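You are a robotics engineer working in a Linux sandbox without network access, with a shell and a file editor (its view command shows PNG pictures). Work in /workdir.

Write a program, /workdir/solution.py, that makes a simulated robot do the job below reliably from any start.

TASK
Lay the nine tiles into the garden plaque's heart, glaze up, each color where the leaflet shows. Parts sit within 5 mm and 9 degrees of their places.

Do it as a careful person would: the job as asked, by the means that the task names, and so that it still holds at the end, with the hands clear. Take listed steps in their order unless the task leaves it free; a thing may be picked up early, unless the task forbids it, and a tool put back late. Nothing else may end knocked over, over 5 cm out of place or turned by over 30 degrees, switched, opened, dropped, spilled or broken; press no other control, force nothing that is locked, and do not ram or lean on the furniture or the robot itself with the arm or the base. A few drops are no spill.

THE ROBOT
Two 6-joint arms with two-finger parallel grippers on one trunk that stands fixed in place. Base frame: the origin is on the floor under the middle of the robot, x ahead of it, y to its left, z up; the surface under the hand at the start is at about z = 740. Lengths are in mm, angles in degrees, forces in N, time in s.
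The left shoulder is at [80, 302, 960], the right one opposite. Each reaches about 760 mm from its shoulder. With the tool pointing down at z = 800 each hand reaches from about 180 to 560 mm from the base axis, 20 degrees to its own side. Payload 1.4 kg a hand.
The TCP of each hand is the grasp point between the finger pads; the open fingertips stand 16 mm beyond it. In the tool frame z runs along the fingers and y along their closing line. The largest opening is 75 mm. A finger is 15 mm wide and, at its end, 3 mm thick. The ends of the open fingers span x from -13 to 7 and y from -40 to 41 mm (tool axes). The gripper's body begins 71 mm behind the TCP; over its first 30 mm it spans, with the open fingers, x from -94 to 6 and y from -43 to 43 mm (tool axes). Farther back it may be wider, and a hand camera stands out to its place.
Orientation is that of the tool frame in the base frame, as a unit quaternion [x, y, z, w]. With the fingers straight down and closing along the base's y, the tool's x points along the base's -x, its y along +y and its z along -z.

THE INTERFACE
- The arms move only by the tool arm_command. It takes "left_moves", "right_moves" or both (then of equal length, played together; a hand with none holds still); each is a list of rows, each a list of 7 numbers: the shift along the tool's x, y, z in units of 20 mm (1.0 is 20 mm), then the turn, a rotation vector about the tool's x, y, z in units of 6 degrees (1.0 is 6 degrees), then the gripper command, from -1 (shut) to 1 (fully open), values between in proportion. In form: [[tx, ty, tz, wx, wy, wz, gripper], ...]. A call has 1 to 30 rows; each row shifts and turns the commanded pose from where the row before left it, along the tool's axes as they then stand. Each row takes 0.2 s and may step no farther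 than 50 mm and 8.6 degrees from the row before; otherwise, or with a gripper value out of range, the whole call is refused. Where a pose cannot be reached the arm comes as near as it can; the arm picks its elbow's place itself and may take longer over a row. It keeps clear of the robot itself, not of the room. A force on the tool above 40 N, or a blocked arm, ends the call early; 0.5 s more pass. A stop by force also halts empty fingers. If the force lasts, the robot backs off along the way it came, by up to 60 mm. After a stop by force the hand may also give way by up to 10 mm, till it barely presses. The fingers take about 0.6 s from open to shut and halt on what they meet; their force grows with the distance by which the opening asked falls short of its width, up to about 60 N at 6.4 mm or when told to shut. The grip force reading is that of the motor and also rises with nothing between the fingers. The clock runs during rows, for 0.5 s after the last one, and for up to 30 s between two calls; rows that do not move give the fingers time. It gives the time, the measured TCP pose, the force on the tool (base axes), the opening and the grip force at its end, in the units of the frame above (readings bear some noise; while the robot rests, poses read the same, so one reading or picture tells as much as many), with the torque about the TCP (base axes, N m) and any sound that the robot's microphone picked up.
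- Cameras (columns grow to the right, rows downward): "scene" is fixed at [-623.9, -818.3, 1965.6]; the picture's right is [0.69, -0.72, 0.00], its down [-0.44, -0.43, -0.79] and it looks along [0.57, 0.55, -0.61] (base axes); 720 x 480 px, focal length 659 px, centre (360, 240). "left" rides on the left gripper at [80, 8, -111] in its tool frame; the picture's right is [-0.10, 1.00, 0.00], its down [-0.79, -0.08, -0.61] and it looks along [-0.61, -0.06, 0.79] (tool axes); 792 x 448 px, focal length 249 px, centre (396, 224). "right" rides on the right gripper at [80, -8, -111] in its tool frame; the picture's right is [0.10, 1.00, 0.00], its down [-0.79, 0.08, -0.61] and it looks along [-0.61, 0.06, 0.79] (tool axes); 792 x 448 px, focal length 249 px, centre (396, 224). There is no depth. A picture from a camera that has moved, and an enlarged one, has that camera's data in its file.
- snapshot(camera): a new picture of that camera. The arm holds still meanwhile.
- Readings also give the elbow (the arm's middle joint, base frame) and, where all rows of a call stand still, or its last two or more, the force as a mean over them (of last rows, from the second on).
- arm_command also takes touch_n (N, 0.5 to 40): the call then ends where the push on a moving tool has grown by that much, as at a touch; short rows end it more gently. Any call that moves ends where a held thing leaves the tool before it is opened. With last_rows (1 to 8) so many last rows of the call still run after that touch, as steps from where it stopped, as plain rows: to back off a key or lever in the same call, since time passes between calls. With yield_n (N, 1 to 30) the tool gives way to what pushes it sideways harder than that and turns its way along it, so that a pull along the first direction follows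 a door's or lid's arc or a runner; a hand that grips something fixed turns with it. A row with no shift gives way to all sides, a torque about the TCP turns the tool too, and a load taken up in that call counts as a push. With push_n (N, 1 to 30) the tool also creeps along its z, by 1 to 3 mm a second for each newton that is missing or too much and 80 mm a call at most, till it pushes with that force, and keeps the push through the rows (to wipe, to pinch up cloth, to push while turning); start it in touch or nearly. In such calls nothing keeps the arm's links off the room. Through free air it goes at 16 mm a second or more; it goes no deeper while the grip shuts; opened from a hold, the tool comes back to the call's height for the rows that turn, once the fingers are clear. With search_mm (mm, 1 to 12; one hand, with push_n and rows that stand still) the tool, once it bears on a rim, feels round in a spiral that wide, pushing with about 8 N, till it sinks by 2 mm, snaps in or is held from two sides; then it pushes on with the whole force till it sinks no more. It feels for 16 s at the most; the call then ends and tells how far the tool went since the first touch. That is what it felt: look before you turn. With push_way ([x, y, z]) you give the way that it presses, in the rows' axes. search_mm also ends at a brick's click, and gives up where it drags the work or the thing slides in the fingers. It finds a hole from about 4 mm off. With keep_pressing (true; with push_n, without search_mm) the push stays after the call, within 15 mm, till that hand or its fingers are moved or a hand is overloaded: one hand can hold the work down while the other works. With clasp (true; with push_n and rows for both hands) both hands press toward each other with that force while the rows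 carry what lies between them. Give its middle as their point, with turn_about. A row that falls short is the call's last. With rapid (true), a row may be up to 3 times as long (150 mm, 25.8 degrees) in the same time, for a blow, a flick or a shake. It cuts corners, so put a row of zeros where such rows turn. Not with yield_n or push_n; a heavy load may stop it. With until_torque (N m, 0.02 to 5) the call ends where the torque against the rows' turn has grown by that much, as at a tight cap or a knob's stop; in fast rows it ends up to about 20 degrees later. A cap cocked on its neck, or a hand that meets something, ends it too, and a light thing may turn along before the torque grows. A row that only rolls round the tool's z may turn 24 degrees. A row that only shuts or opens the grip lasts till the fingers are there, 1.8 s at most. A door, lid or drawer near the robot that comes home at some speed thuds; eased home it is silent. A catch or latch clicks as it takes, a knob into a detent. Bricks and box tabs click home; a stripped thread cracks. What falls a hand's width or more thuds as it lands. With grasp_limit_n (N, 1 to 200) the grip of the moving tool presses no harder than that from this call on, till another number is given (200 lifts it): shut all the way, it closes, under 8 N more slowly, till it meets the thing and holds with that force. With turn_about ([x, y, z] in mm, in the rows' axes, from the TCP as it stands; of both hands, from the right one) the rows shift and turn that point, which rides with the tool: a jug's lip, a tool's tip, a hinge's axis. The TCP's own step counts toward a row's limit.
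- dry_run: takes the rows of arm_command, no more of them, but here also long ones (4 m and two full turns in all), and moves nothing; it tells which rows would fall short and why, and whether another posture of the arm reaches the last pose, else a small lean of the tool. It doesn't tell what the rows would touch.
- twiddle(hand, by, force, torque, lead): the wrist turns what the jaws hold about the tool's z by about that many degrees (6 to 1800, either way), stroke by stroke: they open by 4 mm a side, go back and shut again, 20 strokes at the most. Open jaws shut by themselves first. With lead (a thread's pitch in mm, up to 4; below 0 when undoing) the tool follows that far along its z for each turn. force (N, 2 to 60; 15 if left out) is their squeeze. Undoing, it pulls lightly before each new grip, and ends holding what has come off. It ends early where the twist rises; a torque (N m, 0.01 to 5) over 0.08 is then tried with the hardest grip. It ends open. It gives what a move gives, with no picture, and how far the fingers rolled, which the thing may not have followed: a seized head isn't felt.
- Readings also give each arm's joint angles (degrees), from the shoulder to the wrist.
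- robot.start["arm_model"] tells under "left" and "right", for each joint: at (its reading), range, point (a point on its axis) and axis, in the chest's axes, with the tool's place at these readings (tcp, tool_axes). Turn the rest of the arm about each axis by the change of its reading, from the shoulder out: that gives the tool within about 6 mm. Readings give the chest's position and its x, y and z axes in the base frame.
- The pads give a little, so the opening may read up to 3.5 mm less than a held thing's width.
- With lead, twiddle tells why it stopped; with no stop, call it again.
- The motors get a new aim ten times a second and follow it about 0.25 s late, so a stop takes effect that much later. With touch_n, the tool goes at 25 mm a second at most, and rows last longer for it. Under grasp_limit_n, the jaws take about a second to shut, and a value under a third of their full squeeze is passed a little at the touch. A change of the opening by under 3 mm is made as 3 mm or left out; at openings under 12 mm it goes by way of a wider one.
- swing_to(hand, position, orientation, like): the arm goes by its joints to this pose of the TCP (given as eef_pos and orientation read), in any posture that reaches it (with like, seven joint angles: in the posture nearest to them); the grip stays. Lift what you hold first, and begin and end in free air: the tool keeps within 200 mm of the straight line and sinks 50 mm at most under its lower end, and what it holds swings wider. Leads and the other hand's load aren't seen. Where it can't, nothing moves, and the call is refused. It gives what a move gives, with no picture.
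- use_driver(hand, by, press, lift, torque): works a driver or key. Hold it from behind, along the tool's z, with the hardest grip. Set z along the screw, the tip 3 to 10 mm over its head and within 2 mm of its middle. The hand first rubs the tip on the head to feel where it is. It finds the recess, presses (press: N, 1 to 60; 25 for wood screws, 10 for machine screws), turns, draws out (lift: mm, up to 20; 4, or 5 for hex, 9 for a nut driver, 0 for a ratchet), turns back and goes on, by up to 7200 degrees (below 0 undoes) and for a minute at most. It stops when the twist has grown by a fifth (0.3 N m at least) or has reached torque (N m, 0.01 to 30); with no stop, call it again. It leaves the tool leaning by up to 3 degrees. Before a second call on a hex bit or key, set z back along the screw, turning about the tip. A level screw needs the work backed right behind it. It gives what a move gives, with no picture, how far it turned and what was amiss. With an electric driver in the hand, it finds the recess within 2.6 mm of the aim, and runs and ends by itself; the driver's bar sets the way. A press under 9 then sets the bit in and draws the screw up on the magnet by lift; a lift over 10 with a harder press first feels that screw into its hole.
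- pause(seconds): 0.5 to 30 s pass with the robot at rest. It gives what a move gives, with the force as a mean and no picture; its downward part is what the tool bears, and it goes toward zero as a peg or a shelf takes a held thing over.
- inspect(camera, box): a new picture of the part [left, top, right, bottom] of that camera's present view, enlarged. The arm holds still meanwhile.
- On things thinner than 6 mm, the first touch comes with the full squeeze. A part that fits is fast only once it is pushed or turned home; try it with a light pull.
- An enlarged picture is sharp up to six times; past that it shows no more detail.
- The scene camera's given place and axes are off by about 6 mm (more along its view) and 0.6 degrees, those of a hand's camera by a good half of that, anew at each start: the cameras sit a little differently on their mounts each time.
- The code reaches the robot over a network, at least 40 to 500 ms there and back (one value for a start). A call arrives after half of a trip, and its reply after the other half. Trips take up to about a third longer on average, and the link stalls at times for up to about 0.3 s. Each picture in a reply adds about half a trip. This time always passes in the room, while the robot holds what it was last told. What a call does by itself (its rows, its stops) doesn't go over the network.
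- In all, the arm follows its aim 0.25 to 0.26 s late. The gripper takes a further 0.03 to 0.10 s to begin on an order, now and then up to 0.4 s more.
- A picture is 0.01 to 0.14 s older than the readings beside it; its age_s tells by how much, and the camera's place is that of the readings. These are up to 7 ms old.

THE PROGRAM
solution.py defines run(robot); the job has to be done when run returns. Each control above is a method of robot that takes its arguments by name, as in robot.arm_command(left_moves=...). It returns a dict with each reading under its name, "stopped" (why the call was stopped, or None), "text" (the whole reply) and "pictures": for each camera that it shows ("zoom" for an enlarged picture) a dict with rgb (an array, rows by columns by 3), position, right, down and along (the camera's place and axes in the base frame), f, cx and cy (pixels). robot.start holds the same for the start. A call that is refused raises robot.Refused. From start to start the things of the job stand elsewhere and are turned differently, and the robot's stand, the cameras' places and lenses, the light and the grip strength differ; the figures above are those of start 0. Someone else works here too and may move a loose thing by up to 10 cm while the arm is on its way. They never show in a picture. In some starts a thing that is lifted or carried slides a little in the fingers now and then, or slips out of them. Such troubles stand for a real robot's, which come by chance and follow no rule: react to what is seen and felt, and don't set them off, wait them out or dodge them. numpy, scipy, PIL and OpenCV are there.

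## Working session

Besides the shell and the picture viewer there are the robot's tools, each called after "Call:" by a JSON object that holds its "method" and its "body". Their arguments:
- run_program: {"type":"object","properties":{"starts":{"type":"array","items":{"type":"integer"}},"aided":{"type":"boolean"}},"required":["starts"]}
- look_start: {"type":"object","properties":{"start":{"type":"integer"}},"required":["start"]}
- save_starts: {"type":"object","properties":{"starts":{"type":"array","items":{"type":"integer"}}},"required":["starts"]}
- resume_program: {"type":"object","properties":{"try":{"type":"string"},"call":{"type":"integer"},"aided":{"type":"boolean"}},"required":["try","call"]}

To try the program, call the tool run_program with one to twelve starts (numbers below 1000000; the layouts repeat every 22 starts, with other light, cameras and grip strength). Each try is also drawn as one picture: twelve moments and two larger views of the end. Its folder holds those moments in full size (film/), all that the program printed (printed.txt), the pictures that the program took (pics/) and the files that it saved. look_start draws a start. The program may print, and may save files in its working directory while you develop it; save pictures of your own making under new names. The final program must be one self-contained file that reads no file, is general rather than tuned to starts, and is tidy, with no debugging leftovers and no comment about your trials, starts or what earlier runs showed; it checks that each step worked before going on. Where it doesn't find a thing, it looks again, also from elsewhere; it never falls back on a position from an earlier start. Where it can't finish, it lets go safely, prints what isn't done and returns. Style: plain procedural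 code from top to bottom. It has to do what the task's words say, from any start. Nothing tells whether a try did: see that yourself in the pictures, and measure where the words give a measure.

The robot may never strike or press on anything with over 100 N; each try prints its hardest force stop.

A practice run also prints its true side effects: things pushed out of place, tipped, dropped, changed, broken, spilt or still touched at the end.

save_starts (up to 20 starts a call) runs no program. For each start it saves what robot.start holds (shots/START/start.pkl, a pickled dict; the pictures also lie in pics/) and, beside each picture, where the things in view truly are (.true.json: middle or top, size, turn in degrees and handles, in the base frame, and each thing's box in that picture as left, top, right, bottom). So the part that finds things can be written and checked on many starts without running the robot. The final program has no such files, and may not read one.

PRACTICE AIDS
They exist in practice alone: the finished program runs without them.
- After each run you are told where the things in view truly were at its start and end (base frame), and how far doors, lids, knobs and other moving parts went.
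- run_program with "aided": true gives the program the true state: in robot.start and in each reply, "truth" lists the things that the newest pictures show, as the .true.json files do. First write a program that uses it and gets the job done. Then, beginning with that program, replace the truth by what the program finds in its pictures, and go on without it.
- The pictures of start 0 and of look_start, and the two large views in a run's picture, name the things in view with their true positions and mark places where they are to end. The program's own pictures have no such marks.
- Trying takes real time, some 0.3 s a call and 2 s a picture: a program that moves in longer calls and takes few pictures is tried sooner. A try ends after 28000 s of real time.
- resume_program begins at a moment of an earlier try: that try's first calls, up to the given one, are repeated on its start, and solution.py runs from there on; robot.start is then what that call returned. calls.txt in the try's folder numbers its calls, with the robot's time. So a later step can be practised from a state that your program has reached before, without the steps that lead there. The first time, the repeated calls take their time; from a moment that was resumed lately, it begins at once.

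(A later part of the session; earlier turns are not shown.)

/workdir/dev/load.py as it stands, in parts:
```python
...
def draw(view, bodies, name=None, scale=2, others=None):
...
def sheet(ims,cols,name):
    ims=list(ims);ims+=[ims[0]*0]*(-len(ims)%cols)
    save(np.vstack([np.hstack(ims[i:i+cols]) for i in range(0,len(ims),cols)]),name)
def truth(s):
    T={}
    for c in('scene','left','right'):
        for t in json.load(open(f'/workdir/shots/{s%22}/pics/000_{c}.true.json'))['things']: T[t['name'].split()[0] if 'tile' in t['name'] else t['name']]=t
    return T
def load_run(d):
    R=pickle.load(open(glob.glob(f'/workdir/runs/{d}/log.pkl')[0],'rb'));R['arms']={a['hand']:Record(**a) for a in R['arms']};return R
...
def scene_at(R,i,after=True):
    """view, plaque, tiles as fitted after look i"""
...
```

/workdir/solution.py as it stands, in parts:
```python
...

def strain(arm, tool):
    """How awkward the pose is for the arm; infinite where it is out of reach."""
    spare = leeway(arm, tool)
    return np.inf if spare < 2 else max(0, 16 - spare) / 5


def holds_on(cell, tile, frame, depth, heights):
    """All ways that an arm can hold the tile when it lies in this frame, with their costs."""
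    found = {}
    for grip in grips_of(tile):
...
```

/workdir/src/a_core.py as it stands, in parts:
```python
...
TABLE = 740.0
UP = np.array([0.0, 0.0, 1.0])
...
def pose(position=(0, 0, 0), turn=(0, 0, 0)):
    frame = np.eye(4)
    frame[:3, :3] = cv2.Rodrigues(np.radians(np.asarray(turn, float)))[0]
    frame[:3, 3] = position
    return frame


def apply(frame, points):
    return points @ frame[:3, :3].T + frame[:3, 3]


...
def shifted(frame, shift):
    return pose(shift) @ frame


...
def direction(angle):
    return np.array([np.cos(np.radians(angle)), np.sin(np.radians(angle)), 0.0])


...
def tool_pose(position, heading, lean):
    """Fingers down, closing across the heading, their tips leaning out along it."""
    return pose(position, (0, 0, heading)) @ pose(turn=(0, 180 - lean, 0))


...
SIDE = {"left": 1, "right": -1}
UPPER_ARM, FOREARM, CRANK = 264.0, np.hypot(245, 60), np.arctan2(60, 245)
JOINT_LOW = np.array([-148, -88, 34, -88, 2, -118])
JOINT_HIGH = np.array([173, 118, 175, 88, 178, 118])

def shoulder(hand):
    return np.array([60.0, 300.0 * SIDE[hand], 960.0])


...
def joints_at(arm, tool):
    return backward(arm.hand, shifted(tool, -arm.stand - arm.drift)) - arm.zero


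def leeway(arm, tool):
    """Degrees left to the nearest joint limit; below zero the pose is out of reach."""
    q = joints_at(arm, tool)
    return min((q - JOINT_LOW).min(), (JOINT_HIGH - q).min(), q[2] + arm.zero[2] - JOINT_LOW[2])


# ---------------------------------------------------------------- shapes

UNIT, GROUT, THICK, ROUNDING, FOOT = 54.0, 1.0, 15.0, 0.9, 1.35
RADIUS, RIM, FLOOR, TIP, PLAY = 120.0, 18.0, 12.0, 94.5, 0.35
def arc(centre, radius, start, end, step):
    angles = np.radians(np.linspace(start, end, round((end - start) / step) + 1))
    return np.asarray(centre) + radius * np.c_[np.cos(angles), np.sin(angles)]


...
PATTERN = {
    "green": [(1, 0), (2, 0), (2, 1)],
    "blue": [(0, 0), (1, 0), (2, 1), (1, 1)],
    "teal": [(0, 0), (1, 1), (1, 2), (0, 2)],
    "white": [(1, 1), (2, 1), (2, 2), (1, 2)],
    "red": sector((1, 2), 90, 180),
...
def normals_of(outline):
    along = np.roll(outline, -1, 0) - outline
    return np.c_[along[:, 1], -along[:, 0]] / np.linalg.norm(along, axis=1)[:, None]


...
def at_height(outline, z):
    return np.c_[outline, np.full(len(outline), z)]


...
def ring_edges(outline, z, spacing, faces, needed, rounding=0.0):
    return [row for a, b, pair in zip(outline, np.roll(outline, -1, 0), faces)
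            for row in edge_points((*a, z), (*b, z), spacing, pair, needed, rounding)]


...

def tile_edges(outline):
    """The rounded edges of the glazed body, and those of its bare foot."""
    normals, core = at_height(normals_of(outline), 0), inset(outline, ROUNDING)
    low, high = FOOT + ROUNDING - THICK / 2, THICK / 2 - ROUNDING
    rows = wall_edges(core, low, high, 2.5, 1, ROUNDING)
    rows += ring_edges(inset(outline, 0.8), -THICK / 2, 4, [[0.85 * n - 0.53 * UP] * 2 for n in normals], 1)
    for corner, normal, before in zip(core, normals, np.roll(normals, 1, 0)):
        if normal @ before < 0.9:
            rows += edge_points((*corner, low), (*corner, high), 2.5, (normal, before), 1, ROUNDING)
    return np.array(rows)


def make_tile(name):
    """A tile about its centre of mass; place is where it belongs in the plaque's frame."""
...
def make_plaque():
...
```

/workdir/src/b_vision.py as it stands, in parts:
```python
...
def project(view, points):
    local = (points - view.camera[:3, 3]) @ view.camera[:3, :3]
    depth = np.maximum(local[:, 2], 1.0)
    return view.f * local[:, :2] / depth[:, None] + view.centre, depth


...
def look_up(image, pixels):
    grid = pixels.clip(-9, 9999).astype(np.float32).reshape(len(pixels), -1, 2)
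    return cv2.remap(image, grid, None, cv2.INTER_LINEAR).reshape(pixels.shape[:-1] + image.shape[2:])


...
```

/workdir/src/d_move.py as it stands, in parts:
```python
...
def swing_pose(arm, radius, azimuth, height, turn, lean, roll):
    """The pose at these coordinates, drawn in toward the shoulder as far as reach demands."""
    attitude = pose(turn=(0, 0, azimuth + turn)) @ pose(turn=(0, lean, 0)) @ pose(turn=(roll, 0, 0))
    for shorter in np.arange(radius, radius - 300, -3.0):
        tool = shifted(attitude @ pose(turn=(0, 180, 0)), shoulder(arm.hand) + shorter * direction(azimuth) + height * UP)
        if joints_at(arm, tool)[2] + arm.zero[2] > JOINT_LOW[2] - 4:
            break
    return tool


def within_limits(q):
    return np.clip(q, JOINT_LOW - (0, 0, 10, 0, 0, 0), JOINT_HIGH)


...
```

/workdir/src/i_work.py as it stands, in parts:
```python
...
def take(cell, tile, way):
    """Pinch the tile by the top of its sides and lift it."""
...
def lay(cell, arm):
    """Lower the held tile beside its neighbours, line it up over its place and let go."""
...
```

```bash
cd /workdir; for s in 0 3 17; do echo == $s; grep -E "DRAG|above|pressed|dragged|RESULT|SETB|TEXT|no ways|Error" runs/020_start$s/log.txt | cut -c1-175| sed 's/  */ /g'; done
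```

```text
== 0
 155.8 DRAG green push 0 lean 48 r 657 pull 0 [-59.08 -10.46 0. ]
 190.4 above tip [-0.38 0.12 2.24 0.01 0.69 -0.27] lead [ 0.1 -0.4 -0. 0.1 0.1 0. ] [-3.0, 0.1, -0.8]
 193.4 pressed tip [ 9.32 1.7 0.29 0.48 -2.01 -0.28] lead [ 0.1 -1.4 -0.1 4. 0.1 0. ] [-4.8, -0.3, 3.2]
 197.1 dragged tip [-14.26 -5.45 -1.6 2.02 -11.01 -0.41] lead [ -0.2 7.6 -27.1 31.1 0. -0.1] [4.8, 3.0, 4.7]
 207.3 RESULT [ 73.17 25.83 -135.62] of [-59.08 -10.46 0. ]
 207.3 no ways
 207.3 no ways
 207.3 no ways
 207.3 DRAG yellow push 12 lean 24 r 565 pull 0 [-59.91 -3.28 0. ]
 227.5 above tip [-0.75 0.4 5.84 -0.13 1.44 0.15] lead [ 0.2 -0.3 0.4 -0.3 0. -0.1] [-11.5, -1.6, -0.7]
 230.4 pressed tip [ 2.35 -0.32 -0.55 0.01 0.48 0.07] lead [ 0.1 -0.3 -1.3 2.4 -0.1 -0.1] [1.7, 0.4, 4.8]
 234.2 dragged tip [ -1.52 -1.02 -2.22 0.71 -11.42 0.04] lead [ 0. 13.4 -33.1 32.3 -0.2 -0.1] [10.1, 1.5, 5.5]
 244.0 RESULT [-43.04 -0.51 0.82] of [-59.91 -3.28 0. ]
 244.0 DRAG yellow 4 12 lean 16 r 525 pull 0 [-59.9 -3.46 0. ]
 267.2 above tip [ 1.4 -0.03 5.31 -0.12 1.3 0.21] lead [-0.1 -0. -0.3 0.4 -0. -0.2] [-2.7, -0.9, -0.7]
 269.3 pressed tip [-1.82 -0.55 -0.56 -0.18 2.09 0.18] lead [-0. 2.2 0.6 -0.2 0. -0. ] [-4.4, 1.0, 5.8]
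 273.1 dragged tip [-64.24 -5.78 -0.95 -0.24 2.84 0.08] lead [ 0.1 0.8 2.3 2.9 -0. -0.1] [7.3, 0.6, 3.0]
 279.7 RESULT [-61.33 -3.63 0.04] of [-59.9 -3.46 0. ]
 279.7 DRAG yellow 4 0 lean 12 r 465 pull 0 [-59.9 -3.42 0. ]
 291.8 above tip [ 0.32 0.02 4.72 -0.03 1.05 -0.15] lead [-0. 0.7 -0. -0.3 0. -0.1] [-4.2, -0.4, 2.1]
 293.8 pressed tip [-1.99 -0.17 -0.48 -0.07 1.71 -0.16] lead [-0. 1.9 0.7 -0.5 -0. -0.1] [-2.2, 0.0, 5.1]
 297.6 dragged tip [-64.81 -5. -0.53 -0.09 2.13 -0.35] lead [ 0.1 1.1 1.5 3.1 -0. -0. ] [6.0, 0.7, 2.4]
 304.4 RESULT [-61.19 -2.99 0.5 ] of [-59.9 -3.42 0. ]
 304.4 DRAG yellow push 0 lean 12 r 403 pull 0 [-39.95 -44.77 0. ]
 320.8 above tip [ 1.03 -0.24 6.65 -0.09 1.33 -0.04] lead [-0. -0. -0.3 0.4 0. -0.1] [-0.8, -0.5, -0.6]
 323.7 pressed tip [ 4.95 0.33 -0.34 -0.06 0.56 0.02] lead [ 0. -0.9 -0.5 2.3 0. -0.1] [0.9, -0.2, 6.1]
 327.5 dragged tip [ -2.65 -27.39 -1.11 2.97 -5.23 0.59] lead [ -5.2 4.7 -11.5 13.3 -4.3 -5. ] [5.3, 4.2, 6.2]
 336.9 RESULT [-22.2 -34.97 0.83] of [-39.95 -44.77 0. ]
== 3
 173.2 no ways
 173.2 no ways
 173.2 no ways
 173.2 no ways
 173.2 DRAG white push 12 lean 52 r 688 pull 0.2 [-59.2 9.77 0. ]
 206.5 above tip [ 0.15 -0.61 6.09 -0.2 0.23 0.12] lead [-0. 0.1 -0.3 -0.2 -0. -0.1] [-5.1, 1.2, -0.3]
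 209.7 pressed tip [ 9.45 -1.94 -2.68 -0.55 -1.83 0.14] lead [-0. -2.8 2. 2.4 -0. -0.1] [-10.2, 1.1, 2.8]
 213.7 dragged tip [ -6.72 1.43 4.97 -2.21 -11.57 0.18] lead [ -0.1 7.8 -26.6 30.4 -0. -0.1] [10.4, -1.3, 8.4]
 218.8 TEXT stopped in row 4 (right hand): the force on the tool passed its limit at 40 N (the readings are from after the stop); the commanded pose is now the measured one ['
 218.8 SETBACK the right arm stopped short: stopped in row 4 (right hand): the force on the tool passed its limit at 40 N (the readings are from after the stop); the commanded
 225.6 DRAG white 4 12 lean 52 r 694 pull 0.4 [-59.19 9.83 0. ]
 250.6 above tip [-2.02 1.5 -0.05 0.29 1.02 0.01] lead [ 0. -0.3 -0.6 0.3 0. -0.3] [-7.1, 0.9, -0.4]
 252.8 pressed tip [-4.09 0.52 -4.48 0.31 1.59 -0.04] lead [0.1 2.7 0.3 4.1 0.1 0.1] [-5.4, 0.4, 5.3]
 256.9 dragged tip [-71.66 12.84 -18.07 0.54 3.86 0.09] lead [0.2 0.6 1.9 5.5 0. 0.2] [6.7, -1.3, -0.1]
 264.7 RESULT [-1.25 -0.43 -0.05] of [-59.19 9.83 0. ]
 264.7 DRAG white 4 0 lean 52 r 694 pull 0.4 [-59.18 9.91 0. ]
 280.0 above tip [-1.12 -0.55 5.71 0.01 0.7 -0.01] lead [-0.1 1.1 -0.3 -0.6 -0. -0.1] [-6.3, 0.0, 1.4]
 282.2 pressed tip [-3.59 0.24 -4.21 0. 1.58 0.03] lead [-0.1 2.8 0.6 3.5 -0. 0.1] [-9.8, 1.2, 4.4]
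 286.1 dragged tip [-71.11 10.18 -17.7 0.39 3.87 -0.09] lead [-0.2 0.4 2.1 5.4 0. 0.1] [9.4, -1.3, 0.0]
 293.9 RESULT [-0.12 2.73 -0.09] of [-59.18 9.91 0. ]
 293.9 DRAG white push 0 lean 52 r 694 pull 0.4 [-59.2 9.78 0. ]
 304.5 above tip [-0.96 -0.61 4.64 0. 0.2 0.02] lead [ 0.2 1. -0.4 -0.3 0.1 0.2] [-4.0, -0.8, 1.9]
 307.7 pressed tip [13.61 -2.27 -3.09 -0.58 -3.27 0.08] lead [ 0.1 -2.4 2.1 4.1 0. 0.2] [-1.8, -1.3, 3.0]
 311.7 dragged tip [ -0.27 0.95 11.09 -2.33 -13.94 0.15] lead [ 0. 6.9 -23.6 31.3 0. 0.2] [10.3, -1.5, 7.6]
 320.4 TEXT stopped in row 4 (right hand): the force on the tool passed its limit at 40 N (the readings are from after the stop); the commanded pose is now the measured one ['
 320.4 SETBACK the right arm stopped short: stopped in row 4 (right hand): the force on the tool passed its limit at 40 N (the readings are from after the stop); the commanded
== 17
 175.1 DRAG pink push 0 lean 48 r 661 pull 0 [-59.98 -1.51 0. ]
 212.7 above tip [-0.83 -0.12 3.83 -0.04 0.26 -0.03] lead [ 0.2 -0.1 -0.4 0.1 0. -0.2] [-0.2, 1.0, -0.1]
 216.1 pressed tip [10.93 -0.42 -1.32 0.05 -2.75 -0.08] lead [ 0.1 -1.9 0.2 4.4 0. -0.2] [-5.4, 0.8, 3.1]
 220.2 dragged tip [ -7.34 -1.14 -3.51 0.23 -12.45 -0.16] lead [ 0.1 6. -25.1 31.4 0.1 -0.2] [9.0, 1.5, 4.7]
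 258.7 RESULT [-8.1 9.06 -0.88] of [-59.98 -1.51 0. ]
 258.7 DRAG pink 4 0 lean 48 r 656 pull 0 [-59.95 -2.34 0. ]
 269.5 SETBACK the pink tile is not where it was seen
 274.4 DRAG pink 4 12 lean 48 r 664 pull 0 [-59.97 -1.88 0. ]
 290.5 above tip [-0.48 -0.77 6.75 -0.06 0.92 -0.09] lead [ 0.2 1.2 -0.5 -0.3 0.1 -0. ] [-4.2, 0.2, 2.4]
 292.9 pressed tip [-3.49 0.18 -3.33 -0.02 1.95 -0.08] lead [0.1 2.6 1. 2.7 0. 0. ] [-6.6, 1.0, 5.4]
 297.0 dragged tip [-72.77 -0.8 -17.44 0.2 4.37 0.17] lead [ 0.3 0.5 1.9 5.1 -0.3 0. ] [8.0, 1.5, 1.0]
 304.9 RESULT [-13.28 5.73 12.39] of [-59.97 -1.88 0. ]
 304.9 DRAG pink push 12 lean 44 r 651 pull 0 [-59.96 -2.16 0. ]
 320.3 above tip [ 0.92 0.33 3.68 0.17 0.26 -0.04] lead [-0.2 -0.2 -0.3 0.2 -0.1 -0. ] [-1.8, 0.1, 0.2]
 323.7 pressed tip [ 7.35 0.46 -1.12 0.23 -1.24 -0.05] lead [-0.2 -1.4 0.1 2.5 -0.1 -0. ] [-6.7, -0.7, 2.5]
 327.8 dragged tip [ -7.06 -0.09 -3.36 0.65 -11.73 -0.03] lead [ -0.2 8. -27.6 31.3 -0.1 -0. ] [6.1, 0.9, 4.8]
 339.1 RESULT [ 0.77 -0.9 -0.07] of [-59.96 -2.16 0. ]
 339.1 DRAG green push 12 lean 44 r 649 pull 0 [-59.27 9.35 0. ]
 356.5 above tip [ 0.51 -0.77 3.76 0.1 0.34 -0.15] lead [ 0. -0.2 -0.5 0.1 0. -0.1] [-7.5, 1.3, 0.5]
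 359.9 pressed tip [ 8. -1.01 -0.56 -0.23 -1.3 -0.11] lead [ 0.1 -1.5 0.2 2.4 0.1 -0.1] [-8.8, 2.0, 3.5]
 364.0 dragged tip [ -6.59 0.65 -2.61 -1.82 -11.7 -0.12] lead [ 0. 8.9 -29.5 32.2 0. -0.1] [6.1, -1.4, 5.1]
 441.9 SETBACK the green tile is nowhere to be seen
During handling of the above exception, another exception occurred:
 log('SETBACK', e); tile.lost = True; find_again(cell, tile)
```

```bash
cd /workdir/dev; awk '$1>214 && $1<294' ../runs/020_start3/log.txt | grep -E "look|watch|again" | cut -c1-150; awk '$1>274 && $1<300' ../runs/020_start17/log.txt | grep -E "look|watch" | cut -c1-150; awk '$1>150 && $1<208' ../runs/020_start0/log.txt | grep -E "spot|look|watch|again" | cut -c1-150
```

```text
 225.6 look 26 right f=248 call 89
 225.6 again white 0.9594594594594594 [ -0.73   2.81  -0.    -0.     0.   179.97]
 230.8 look 27 right f=807 call 92
 230.8 watch white 0.99 [ 1.26 -0.52 -0.   -0.    0.    0.15] cam [-0.08  0.03  0.41  0.1  -0.08  0.  ]
 250.6 look 28 right f=753 call 104
 252.8 look 29 right f=763 call 106
 256.9 look 30 right f=802 call 108
 264.7 look 31 right f=248 call 112
 264.7 again white 0.9864864864864865 [-1.25 -0.43  0.    0.   -0.   -0.05]
 269.7 look 32 right f=826 call 115
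 269.7 watch white 1.0 [ 0.1  -1.22 -0.   -0.    0.    0.17] cam [-0.08 -0.    0.87  0.11 -0.06 -0.  ]
 280.0 look 33 right f=748 call 121
 282.2 look 34 right f=758 call 123
 286.1 look 35 right f=796 call 125
 293.9 look 36 right f=248 call 129
 293.9 again white 0.9797297297297297 [-0.12  2.73  0.    0.    0.   -0.09]
 274.4 look 32 left f=248 call 106
 279.9 look 33 left f=814 call 109
 279.9 watch pink 0.97 [ 0.63 -3.08  0.    0.   -0.    0.54] cam [ 0.1  -0.01 -0.92 -0.01  0.17 -0.  ]
 290.5 look 34 left f=716 call 115
 292.9 look 35 left f=727 call 117
 297.0 look 36 left f=769 call 119
 155.8 look 21 right f=248 call 68
 155.8 spotted [0.74 0.98 0.97 0.97 0.99 0.95 0.88 0.79 1.  ]
 180.8 look 22 left f=849 call 73
 180.8 watch green 1.0 [ 4.79 -0.85 -0.    0.   -0.    0.67] cam [-0.06  0.05  0.63 -0.02  0.21  0.01]
 190.4 look 23 left f=728 call 79
 193.4 look 24 left f=670 call 81
 197.1 look 25 left f=428 call 83
 207.3 look 26 left f=248 call 88
 207.3 again green 0.7679508228702386 [  73.17   25.83    0.      0.      0.   -135.62]
```

```bash
cd /workdir/dev; python3 -c "
exec(open('load.py').read())
ims=[]
for run,ids in (('020_start3',(27,33,34,35)),('020_start0',(22,23,25,26))):
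  R=load_run(run)
  for i in ids:
    v,B=scene_at(R,i);im=draw(v,B,scale=1)
    im=np.ascontiguousarray(cv2.resize(im,(792,448))[::-1,::-1]);cv2.putText(im,str(i),(5,25),0,.8,(255,255,0),2);ims.append(im)
sheet(ims,2,'a')
T=truth(0);print(T['green'],R['looks'][22]['poses']['green'][:3,3],R['looks'][23]['poses']['green'][:3,3],R['poses']['plaque'][:3,3],[ (a.zero,a.stand) for a in R['arms'].values()])
"
```

```text
{'name': 'green mosaic tile', 'centre': [685.0, 405.0, 747.0], 'size': [51.0, 51.0, 15.0], 'yaw': 87.0, 'tilt': 0, 'foot_top_z': [740.0, 755.0], 'box': [703, 310, 748, 326]} [706.78 414.48 747.5 ] [711.57 413.63 747.5 ] [530.51  98.06 740.  ] [(array([-0.06,  0.04, -0.27, -3.13, -0.59, -2.36]), array([-0.01,  0.23,  0.06])), (array([-0.43,  0.55, -0.25, -2.23,  0.28, -0.21]), array([ 0.01, -0.23,  0.8 ]))]
```

View /workdir/tmp/a.png

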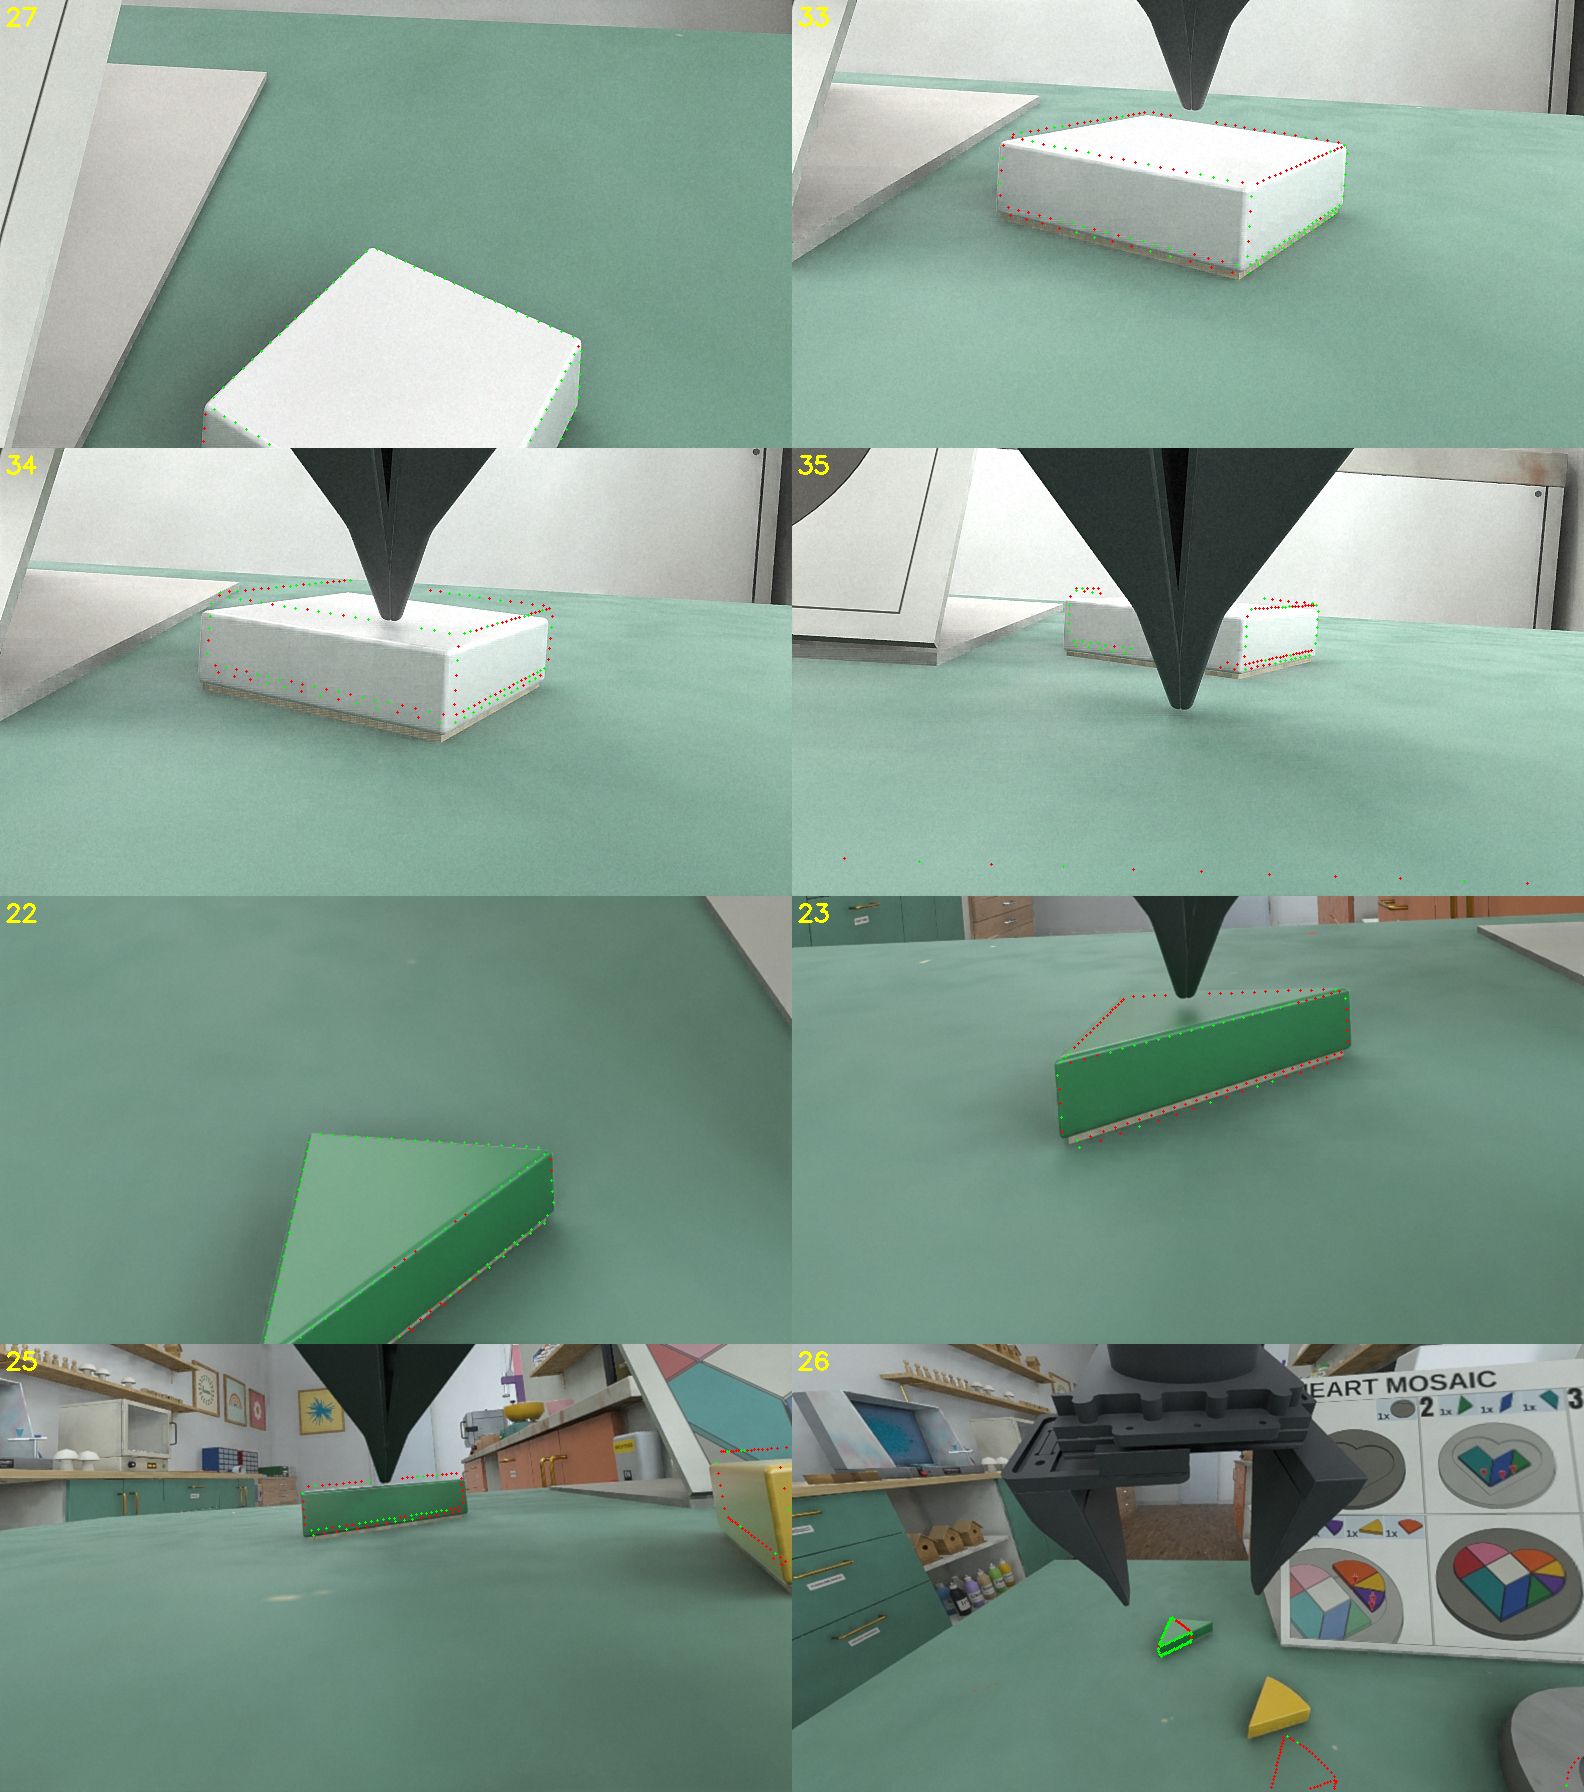

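```bash
cd /workdir; python3 - <<'E'
p='src/a_core.py';s=open(p).read()
s=s.replace("JOINT_LOW = np.array([-148, -88, 34, -88, 2, -118])","JOINT_LOW = np.array([-148, -88, 27, -88, 2, -118])").replace("[173, 118, 175, 88, 178, 118]","[173, 118, 160, 88, 178, 118]")
a=s.index("def leeway(");b=s.index("# ---------------------------------------------------------------- shapes")
s=s[:a]+'''def strain(arm, tool):
    """How awkward the pose is, near a joint's limit or with the elbow stretched; infinite out of reach."""
    q = joints_at(arm, tool)
    elbow = min(q[2], q[2] + arm.zero[2])
    spare = min((q - JOINT_LOW).min(), (JOINT_HIGH - q).min(), elbow - JOINT_LOW[2])
    return np.inf if spare < 2 else max(0, 16 - spare) / 5 + max(0, 52 - elbow) / 8


'''+s[b:]
s=s.replace('''def tile_edges(outline):''','''def outline_points(tile, spacing):
    """Points round the edge of the tile's glaze, and the outward normals there."""
    faces = [(normal, UP) for normal in at_height(normals_of(tile.outline), 0)]
    rows = np.array(ring_edges(tile.outline, THICK / 2, spacing, faces, 0))
    return rows[:, :3], rows[:, 6:9]


def tile_edges(outline):''')
open(p,'w').write(s)
p='src/d_move.py';s=open(p).read()
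s=s.replace("> JOINT_LOW[2] - 4:","> JOINT_LOW[2]:").replace("JOINT_LOW - (0, 0, 10, 0, 0, 0)","JOINT_LOW - (0, 0, 4, 0, 0, 0)")
open(p,'w').write(s)
E
cat > src/g_plan.py <<'E'


# ---------------------------------------------------------------- planning

PAD, CORNER = np.array([2.0, 0.0, 13.0]), np.array([6.5, 0.0, 15.6])
FINGERTIP = pose(CORNER)
OPEN, SPARE = 75.0, 20.0
LEANS = (0, 8, 15, 21, 27, 32, 37, 42, 46, 50, 53)


def hand_points(width):
    """Points all over the underside of the fingers, the gripper's body and the camera, in the tool frame."""
    points = [(x, s * (width / 2 + y), z) for z, back, thick in ((15.6, -4, 2.7), (11, -9, 3.5), (6, -14, 4.5),
                                                                 (-12, -31, 8), (-35, -52, 18), (-62, -92, 32))
              for x in np.linspace(back, 6.5, 5) for y in (0, thick) for s in (1, -1)]
    points += [(x, y, -72) for x in (-85, -40, 8) for y in (-54, 0, 54)]
    points += [(84 + x, y, -116 + z) for x, z in ((13, 0), (9, 9), (0, 13), (-30, -10)) for y in (-19, 0, 19)]
    return np.array(points, float)


def true_grips(tile):
    """Ways to pinch the tile squarely near its middle, by two flat sides if it can be."""
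    grips = []
    for heading in np.arange(0, 360, 7.5):
        along, across = direction(heading), direction(heading + 90)
        s, t = tile.outline @ along[:2], tile.outline @ across[:2]
        sides = s[t < t.min() + 0.2], s[t > t.max() - 0.2]
        low, high = max(side.min() for side in sides), min(side.max() for side in sides)
        at = np.clip(0, low + 12, high - 12) if high - low > 24 else (low + high) / 2
        flats = sum(side.min() < at - 5 and side.max() > at + 5 for side in sides)
        if low < high + 1.5 and abs(at) < 13 and np.ptp(t) + SPARE < OPEN:
            grips.append(Record(heading=heading, point=at * along + (t.min() + t.max()) / 2 * across, depth=7.0,
                                width=np.ptp(t), opening=np.ptp(t) + SPARE, rough=False, cost=2 - flats + abs(at) / 8))
    return grips


def rough_grips(tile):
    """Pinches that meet the tile's sides aslant or off its middle; friction holds it well enough to fetch it."""
    points, normals = outline_points(tile, 0.5)
    grips = []
    for heading in np.arange(0, 360, 7.5):
        along, across = direction(heading), direction(heading + 90)
        s, t = points @ along, points @ across
        for at in np.arange(max(-21, s.min() + 5), min(13, s.max() - 5), 3.0):
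            touched = [np.argmax(np.where(np.abs(s - at) < 4, side * t, -np.inf)) for side in (1, -1)]
            slants = np.degrees(np.arcsin(normals[touched] @ along)) * (np.abs(s[touched] - at) > 3.4)
            middle = t[touched].mean()
            span = 2 * np.abs(t[np.abs(s - at) < 14] - middle).max()
            if max(*np.abs(slants), abs(slants.sum())) < 33 and span < OPEN - 9:
                grips.append(Record(heading=heading, point=at * along + middle * across, depth=9.5,
                                    width=np.ptp(t[touched]), opening=min(OPEN, span + SPARE), rough=True,
                                    cost=4 + np.abs(slants).sum() / 12 + abs(at) / 7 + max(0, span - 55) / 4))
    return grips


def grip_pose(grip, lean):
    """The tool in the tile's frame, with the fingers' lowest corner at the grip's depth below the glaze."""
    tool = tool_pose((0, 0, 0), grip.heading, lean)
    return shifted(tool, np.r_[(grip.point - apply(tool, PAD))[:2], THICK / 2 - grip.depth - apply(tool, CORNER)[2]])


def awkwardness(way, frame, heights):
    """The cost of holding a tile this way while it lies in the frame; infinite if the hand cannot get there."""
    tool = frame @ way.tool
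    return way.cost + strain(way.arm, tool) if clearance(heights, apply(tool, way.hand)) > 2 else np.inf


def ways_to_hold(cell, grips, frame, heights):
    """The ways that an arm can hold a tile that lies in the frame, with their costs, cheapest first."""
    found = []
    for grip in grips:
        hand = hand_points(grip.opening)
        for lean in LEANS:
            tool = grip_pose(grip, lean)
            for arm in cell.arms:
                way = Record(arm=arm, grip=grip, lean=lean, tool=tool, hand=hand, cost=grip.cost + (lean / 30) ** 2)
                found.append((awkwardness(way, frame, heights), way))
    return sorted((item for item in found if item[0] < np.inf), key=lambda item: item[0])


def varied(ways, count):
    """The first few of the ways, no two with the same arm and heading."""
    kinds = {}
    for _, way in ways:
        kinds.setdefault((way.arm.hand, way.grip.heading), way)
    return list(kinds.values())[:count]


def free_stops(heights):
    """Poses on the table, handy for the arms, with room to put a tile down and take it again."""
    room = cv2.distanceTransform(np.uint8(heights <= TABLE), cv2.DIST_L2, 3)
    spots = [np.array([x, y]) for x in range(275, 560, 25) for y in range(-500, 501, 25)]
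    chosen = []
    for spot in sorted(spots, key=lambda spot: np.hypot(spot[0] - 380, 0.6 * spot[1])):
        if room[tuple(spot - MAP_CORNER)] > 75 and all(np.hypot(*(spot - other)) > 90 for other in chosen):
            chosen.append(spot)
    return [pose((*spot, TABLE + THICK / 2), (0, 0, turn)) for spot in chosen[:8] for turn in range(0, 360, 15)]


def plan(cell, tile):
    """The next move for the tile: a way to take it, and a stop on the table if that way cannot lay it."""
    heights, grips = relief(cell, tile, 4), true_grips(tile)
    lays = ways_to_hold(cell, grips, shifted(cell.plaque.pose @ tile.place, 14 * UP), heights)
    takes = ways_to_hold(cell, grips, tile.pose, heights)
    options = [(laying + taking / 2, take, None) for taking, take in takes for laying, lay in lays
               if lay.arm is take.arm and lay.lean == take.lean
               and (lay.grip.heading - take.grip.heading) % 360 in tile.turns]
    if not takes or takes[0][0] > 8:
        takes = sorted(takes + ways_to_hold(cell, rough_grips(tile), tile.pose, heights), key=lambda item: item[0])
    if takes and lays:
        for stop in free_stops(heights):
            onward = min(15, *(awkwardness(way, stop, heights) for way in varied(lays, 3)))
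            options += [(2.5 + onward + (awkwardness(way, tile.pose, heights) + awkwardness(way, stop, heights)) / 3,
                         way, stop) for way in varied(takes, 5)]
    cost, way, stop = min(options, key=lambda option: option[0], default=(np.inf, None, None))
    return (way, stop) if cost < np.inf else (None, None)
E
cat > src/e_map.py <<'E'


# ---------------------------------------------------------------- mapping the table

MAP_CORNER, MAP_SHAPE = np.array([100, -800]), (848, 1600)
CLUTTER = TABLE + 70.0


def disc(radius):
    return cv2.getStructuringElement(cv2.MORPH_ELLIPSE, (2 * radius + 1,) * 2)


def map_cells(points):
    return np.int32(points[:, :2] - MAP_CORNER + 0.5).clip(0, np.subtract(MAP_SHAPE, 1))


def heights_at(heights, points):
    return heights[tuple(map_cells(points).T)]


def clearance(heights, points):
    return (points[:, 2] - heights_at(heights, points)).min()


def relief(cell, without, margin):
    """Heights of all that stands on the table, millimetre by millimetre, with a margin round each thing."""
    plaque = cell.plaque
    shapes = [(apply(plaque.pose, at_height(outline, 0)), TABLE + height)
              for outline, height in ((arc((0, 0), RADIUS, 0, 354, 6), RIM), (plaque.outline, FLOOR))]
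    for tile in cell.tiles:
        if tile is not without and tile.pose is not None:
            glaze = apply(tile.pose, at_height(tile.outline, THICK / 2))
            shapes.append((glaze, glaze[:, 2].max()))
    heights = np.full(MAP_SHAPE, TABLE, np.float32)
    for outline, height in shapes:
        cv2.fillPoly(heights, [map_cells(outline)[:, ::-1].copy()], float(height))
    return np.maximum(cv2.dilate(heights, disc(margin)), cell.clutter)


def map_clutter(cell, views):
    """Where no view shows bare table, and neither the plaque nor a tile lies, something is taken to stand."""
    points = at_height(np.mgrid[:MAP_SHAPE[0]:4, :MAP_SHAPE[1]:4].reshape(2, -1).T + MAP_CORNER + 2.0, TABLE)
    shape = (MAP_SHAPE[0] // 4, MAP_SHAPE[1] // 4)
    cell.clutter = np.full(MAP_SHAPE, TABLE, np.float32)
    known = heights_at(relief(cell, None, 20), points) > TABLE
    around = ~known & (np.linalg.norm(points - cell.plaque.pose[:3, 3], axis=1) < 2.5 * RADIUS)
    for view in views:
        pixels, depth = project(view, points)
        pixels = pixels.reshape(*shape, 2)
        seen = (look_up(view.free, pixels).ravel() > 0) & (depth > 20)
        colours = look_up(cv2.blur(view.image, (3, 3)), pixels).reshape(-1, 3) + 1
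        tints = colours / colours.sum(1)[:, None]
        if (seen & around).sum() > 1000:
            known |= seen & (np.linalg.norm(tints - np.median(tints[seen & around], axis=0), axis=1) < 0.03)
    taken = cv2.dilate(cv2.erode(np.uint8(~known).reshape(shape), disc(3)), disc(5))
    cell.clutter[cv2.resize(taken, MAP_SHAPE[::-1], interpolation=cv2.INTER_NEAREST) > 0] = CLUTTER
E
cd dev; cat > t14.py <<'E'
exec(open('load.py').read())
def true_cell(s,dx=0):
    T=truth(s)
    arms=[Record(hand=h,zero=np.zeros(6),stand=np.array([-dx,0,0.]),drift=np.zeros(3)) for h in SIDE]
    cell=Record(arms=arms,plaque=make_plaque(),tiles=[make_tile(n) for n in PATTERN],clutter=np.full(MAP_SHAPE,TABLE,np.float32))
    cell.clutter[:70]=CLUTTER
    cell.plaque.pose=pose((*(T['garden plaque']['centre'][:2] if 'garden plaque' in T else {3:(565,-50),4:(565,0),17:(515,-50)}.get(s,(515,-50))),740),(0,0,-45))
    for t in cell.tiles:
        if t.name in T:
            t.pose=pose((*T[t.name]['centre'][:2],747.5),(0,0,T[t.name]['yaw']))
            t.pose=t.pose@pose(np.r_[-(t.outline.min(0)+t.outline.max(0))/2,0])
    for n,t in T.items():
        if 'jar' in n: cv2.fillPoly(cell.clutter,[map_cells(arc(t['centre'][:2],40,0,350,10))[:,::-1].copy()],CLUTTER)
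    return cell
if __name__=='__main__':
    dx=float(sys.argv[1])
    for s in map(int,sys.argv[2:]):
        cell=true_cell(s,dx);out=[];t0=time.time()
        for t in cell.tiles:
            o=t.name[:2]+':'
            for k in range(3):
                way,stop=plan(cell,t)
                if way is None: o+='NONE%d'%min(np.hypot(*(t.pose[:3,3]-shoulder(h))[:2]) for h in SIDE);break
                o+='%s%d'%(way.arm.hand[0].upper(),way.lean)+('~%.1f'%way.grip.cost if way.grip.rough else '')
                if stop is None: break
                o+='>';t.pose=stop
            t.pose=cell.plaque.pose@t.place;out.append(o)
        print(s,' '.join(out),'%.0fs'%(time.time()-t0),flush=True)
E
(python3 t14.py 0 $(seq 0 10) > /tmp/o1.txt 2>&1 &  python3 t14.py 0 $(seq 11 21) > /tmp/o2.txt 2>&1; wait); cat /tmp/o1.txt /tmp/o2.txt
```

```text
0 gr:L46~5.9>L15 bl:L27 te:L0 wh:R37 re:R0>L8 pi:L0 pu:R37 ye:L27 or:L0>L32 15s
1 gr:L27 bl:R15 te:L15 wh:R27 re:R37 pi:L0>L37 pu:R15 ye:L27>R21 or:L15>R37 15s
2 gr:R50>R0 bl:R0 te:L21>R8 wh:R15 re:R21 pi:L0>R32 pu:R0 ye:L21>R0 or:L0>R0 19s
3 gr:L0>R15 bl:R15 te:L15>R21 wh:R53~7.8>R32 re:R42 pi:L46 pu:R27 ye:L53~5.6>R27 or:L15>R37 20s
4 gr:L0>R15 bl:R15 te:L15>R21 wh:R32 re:R0>L37 pi:L0>R46 pu:R21 ye:L21>R27 or:L0>R37 17s
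5 gr:L0>R8 bl:NONE461 te:L27>R15 wh:R32 re:R8>L27 pi:L42 pu:R8>R8 ye:R21 or:L0>R32 16s
6 gr:L21>L15 bl:R32 te:L0 wh:R37 re:R0>L8 pi:L27 pu:R27 ye:L42>L27 or:L42 14s
7 gr:L27>R0 bl:R0 te:L0>R8 wh:R15 re:R0>R21 pi:L8>R32 pu:R32>R0 ye:L0>R0 or:L0>R0 21s
8 gr:L21 bl:R21 te:L0 wh:R32 re:L21 pi:L32 pu:R21 ye:L8>R27 or:L32 13s
9 gr:L15>R0 bl:R0 te:L0>R8 wh:R42 re:R21 pi:L0>R32 pu:R46 ye:L27>R0 or:L0>R0 17s
10 gr:L32>R0 bl:R0 te:R15 wh:R15 re:R0>R21 pi:L0>R32 pu:R8 ye:R15 or:L0>R0 17s
11 gr:L50>R8 bl:NONE475 te:L21>R15 wh:R37 re:R8>L27 pi:L37 pu:R8 ye:R32 or:L0>R32 15s
12 gr:L42>R15 bl:R15 te:L15 wh:R27 re:R8>L21 pi:L37 pu:R32 ye:L0>R21 or:L0>R37 17s
13 gr:L50>R0 bl:R0 te:L0>R8 wh:R21 re:R21 pi:L0>R32 pu:R21 ye:L27>R0 or:R0 17s
14 gr:L32 bl:R15 te:L15 wh:R32 re:R0>L21 pi:L37 pu:R15 ye:L0>R21 or:L0>R37 18s
15 gr:L0>R15 bl:R15 te:L27 wh:R27 re:R0>L21 pi:L27 pu:R21 ye:L32>R21 or:L0>R37 15s
16 gr:L46~5.9>R0 bl:R0 te:L15>R8 wh:R15 re:R37~5.7>R21 pi:L0>R32 pu:R0 ye:R15 or:L0>R0 20s
17 gr:L46~6.2>R8 bl:R8 te:L15>R15 wh:R21 re:R32 pi:L50~5.6>R37 pu:R15 ye:L0>R21 or:L0>R32 23s
18 gr:L21>R0 bl:R0 te:R8 wh:R15 re:R21 pi:L42~5.7>R32 pu:R15 ye:L0>R0 or:R27 16s
19 gr:L37>R0 bl:R0 te:L0>R8 wh:R15 re:R15>R21 pi:L0>R32 pu:R8 ye:L32>R0 or:L0>R0 17s
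20 gr:L8>R0 bl:R0 te:R32 wh:R15 re:R21 pi:L0>R32 pu:R37 ye:L32>R0 or:L0>R0 17s
21 gr:L27>R8 bl:R8 te:L0>R15 wh:R21 re:R32 pi:L42 pu:R32 ye:L21>R21 or:L0>R32 13s
```

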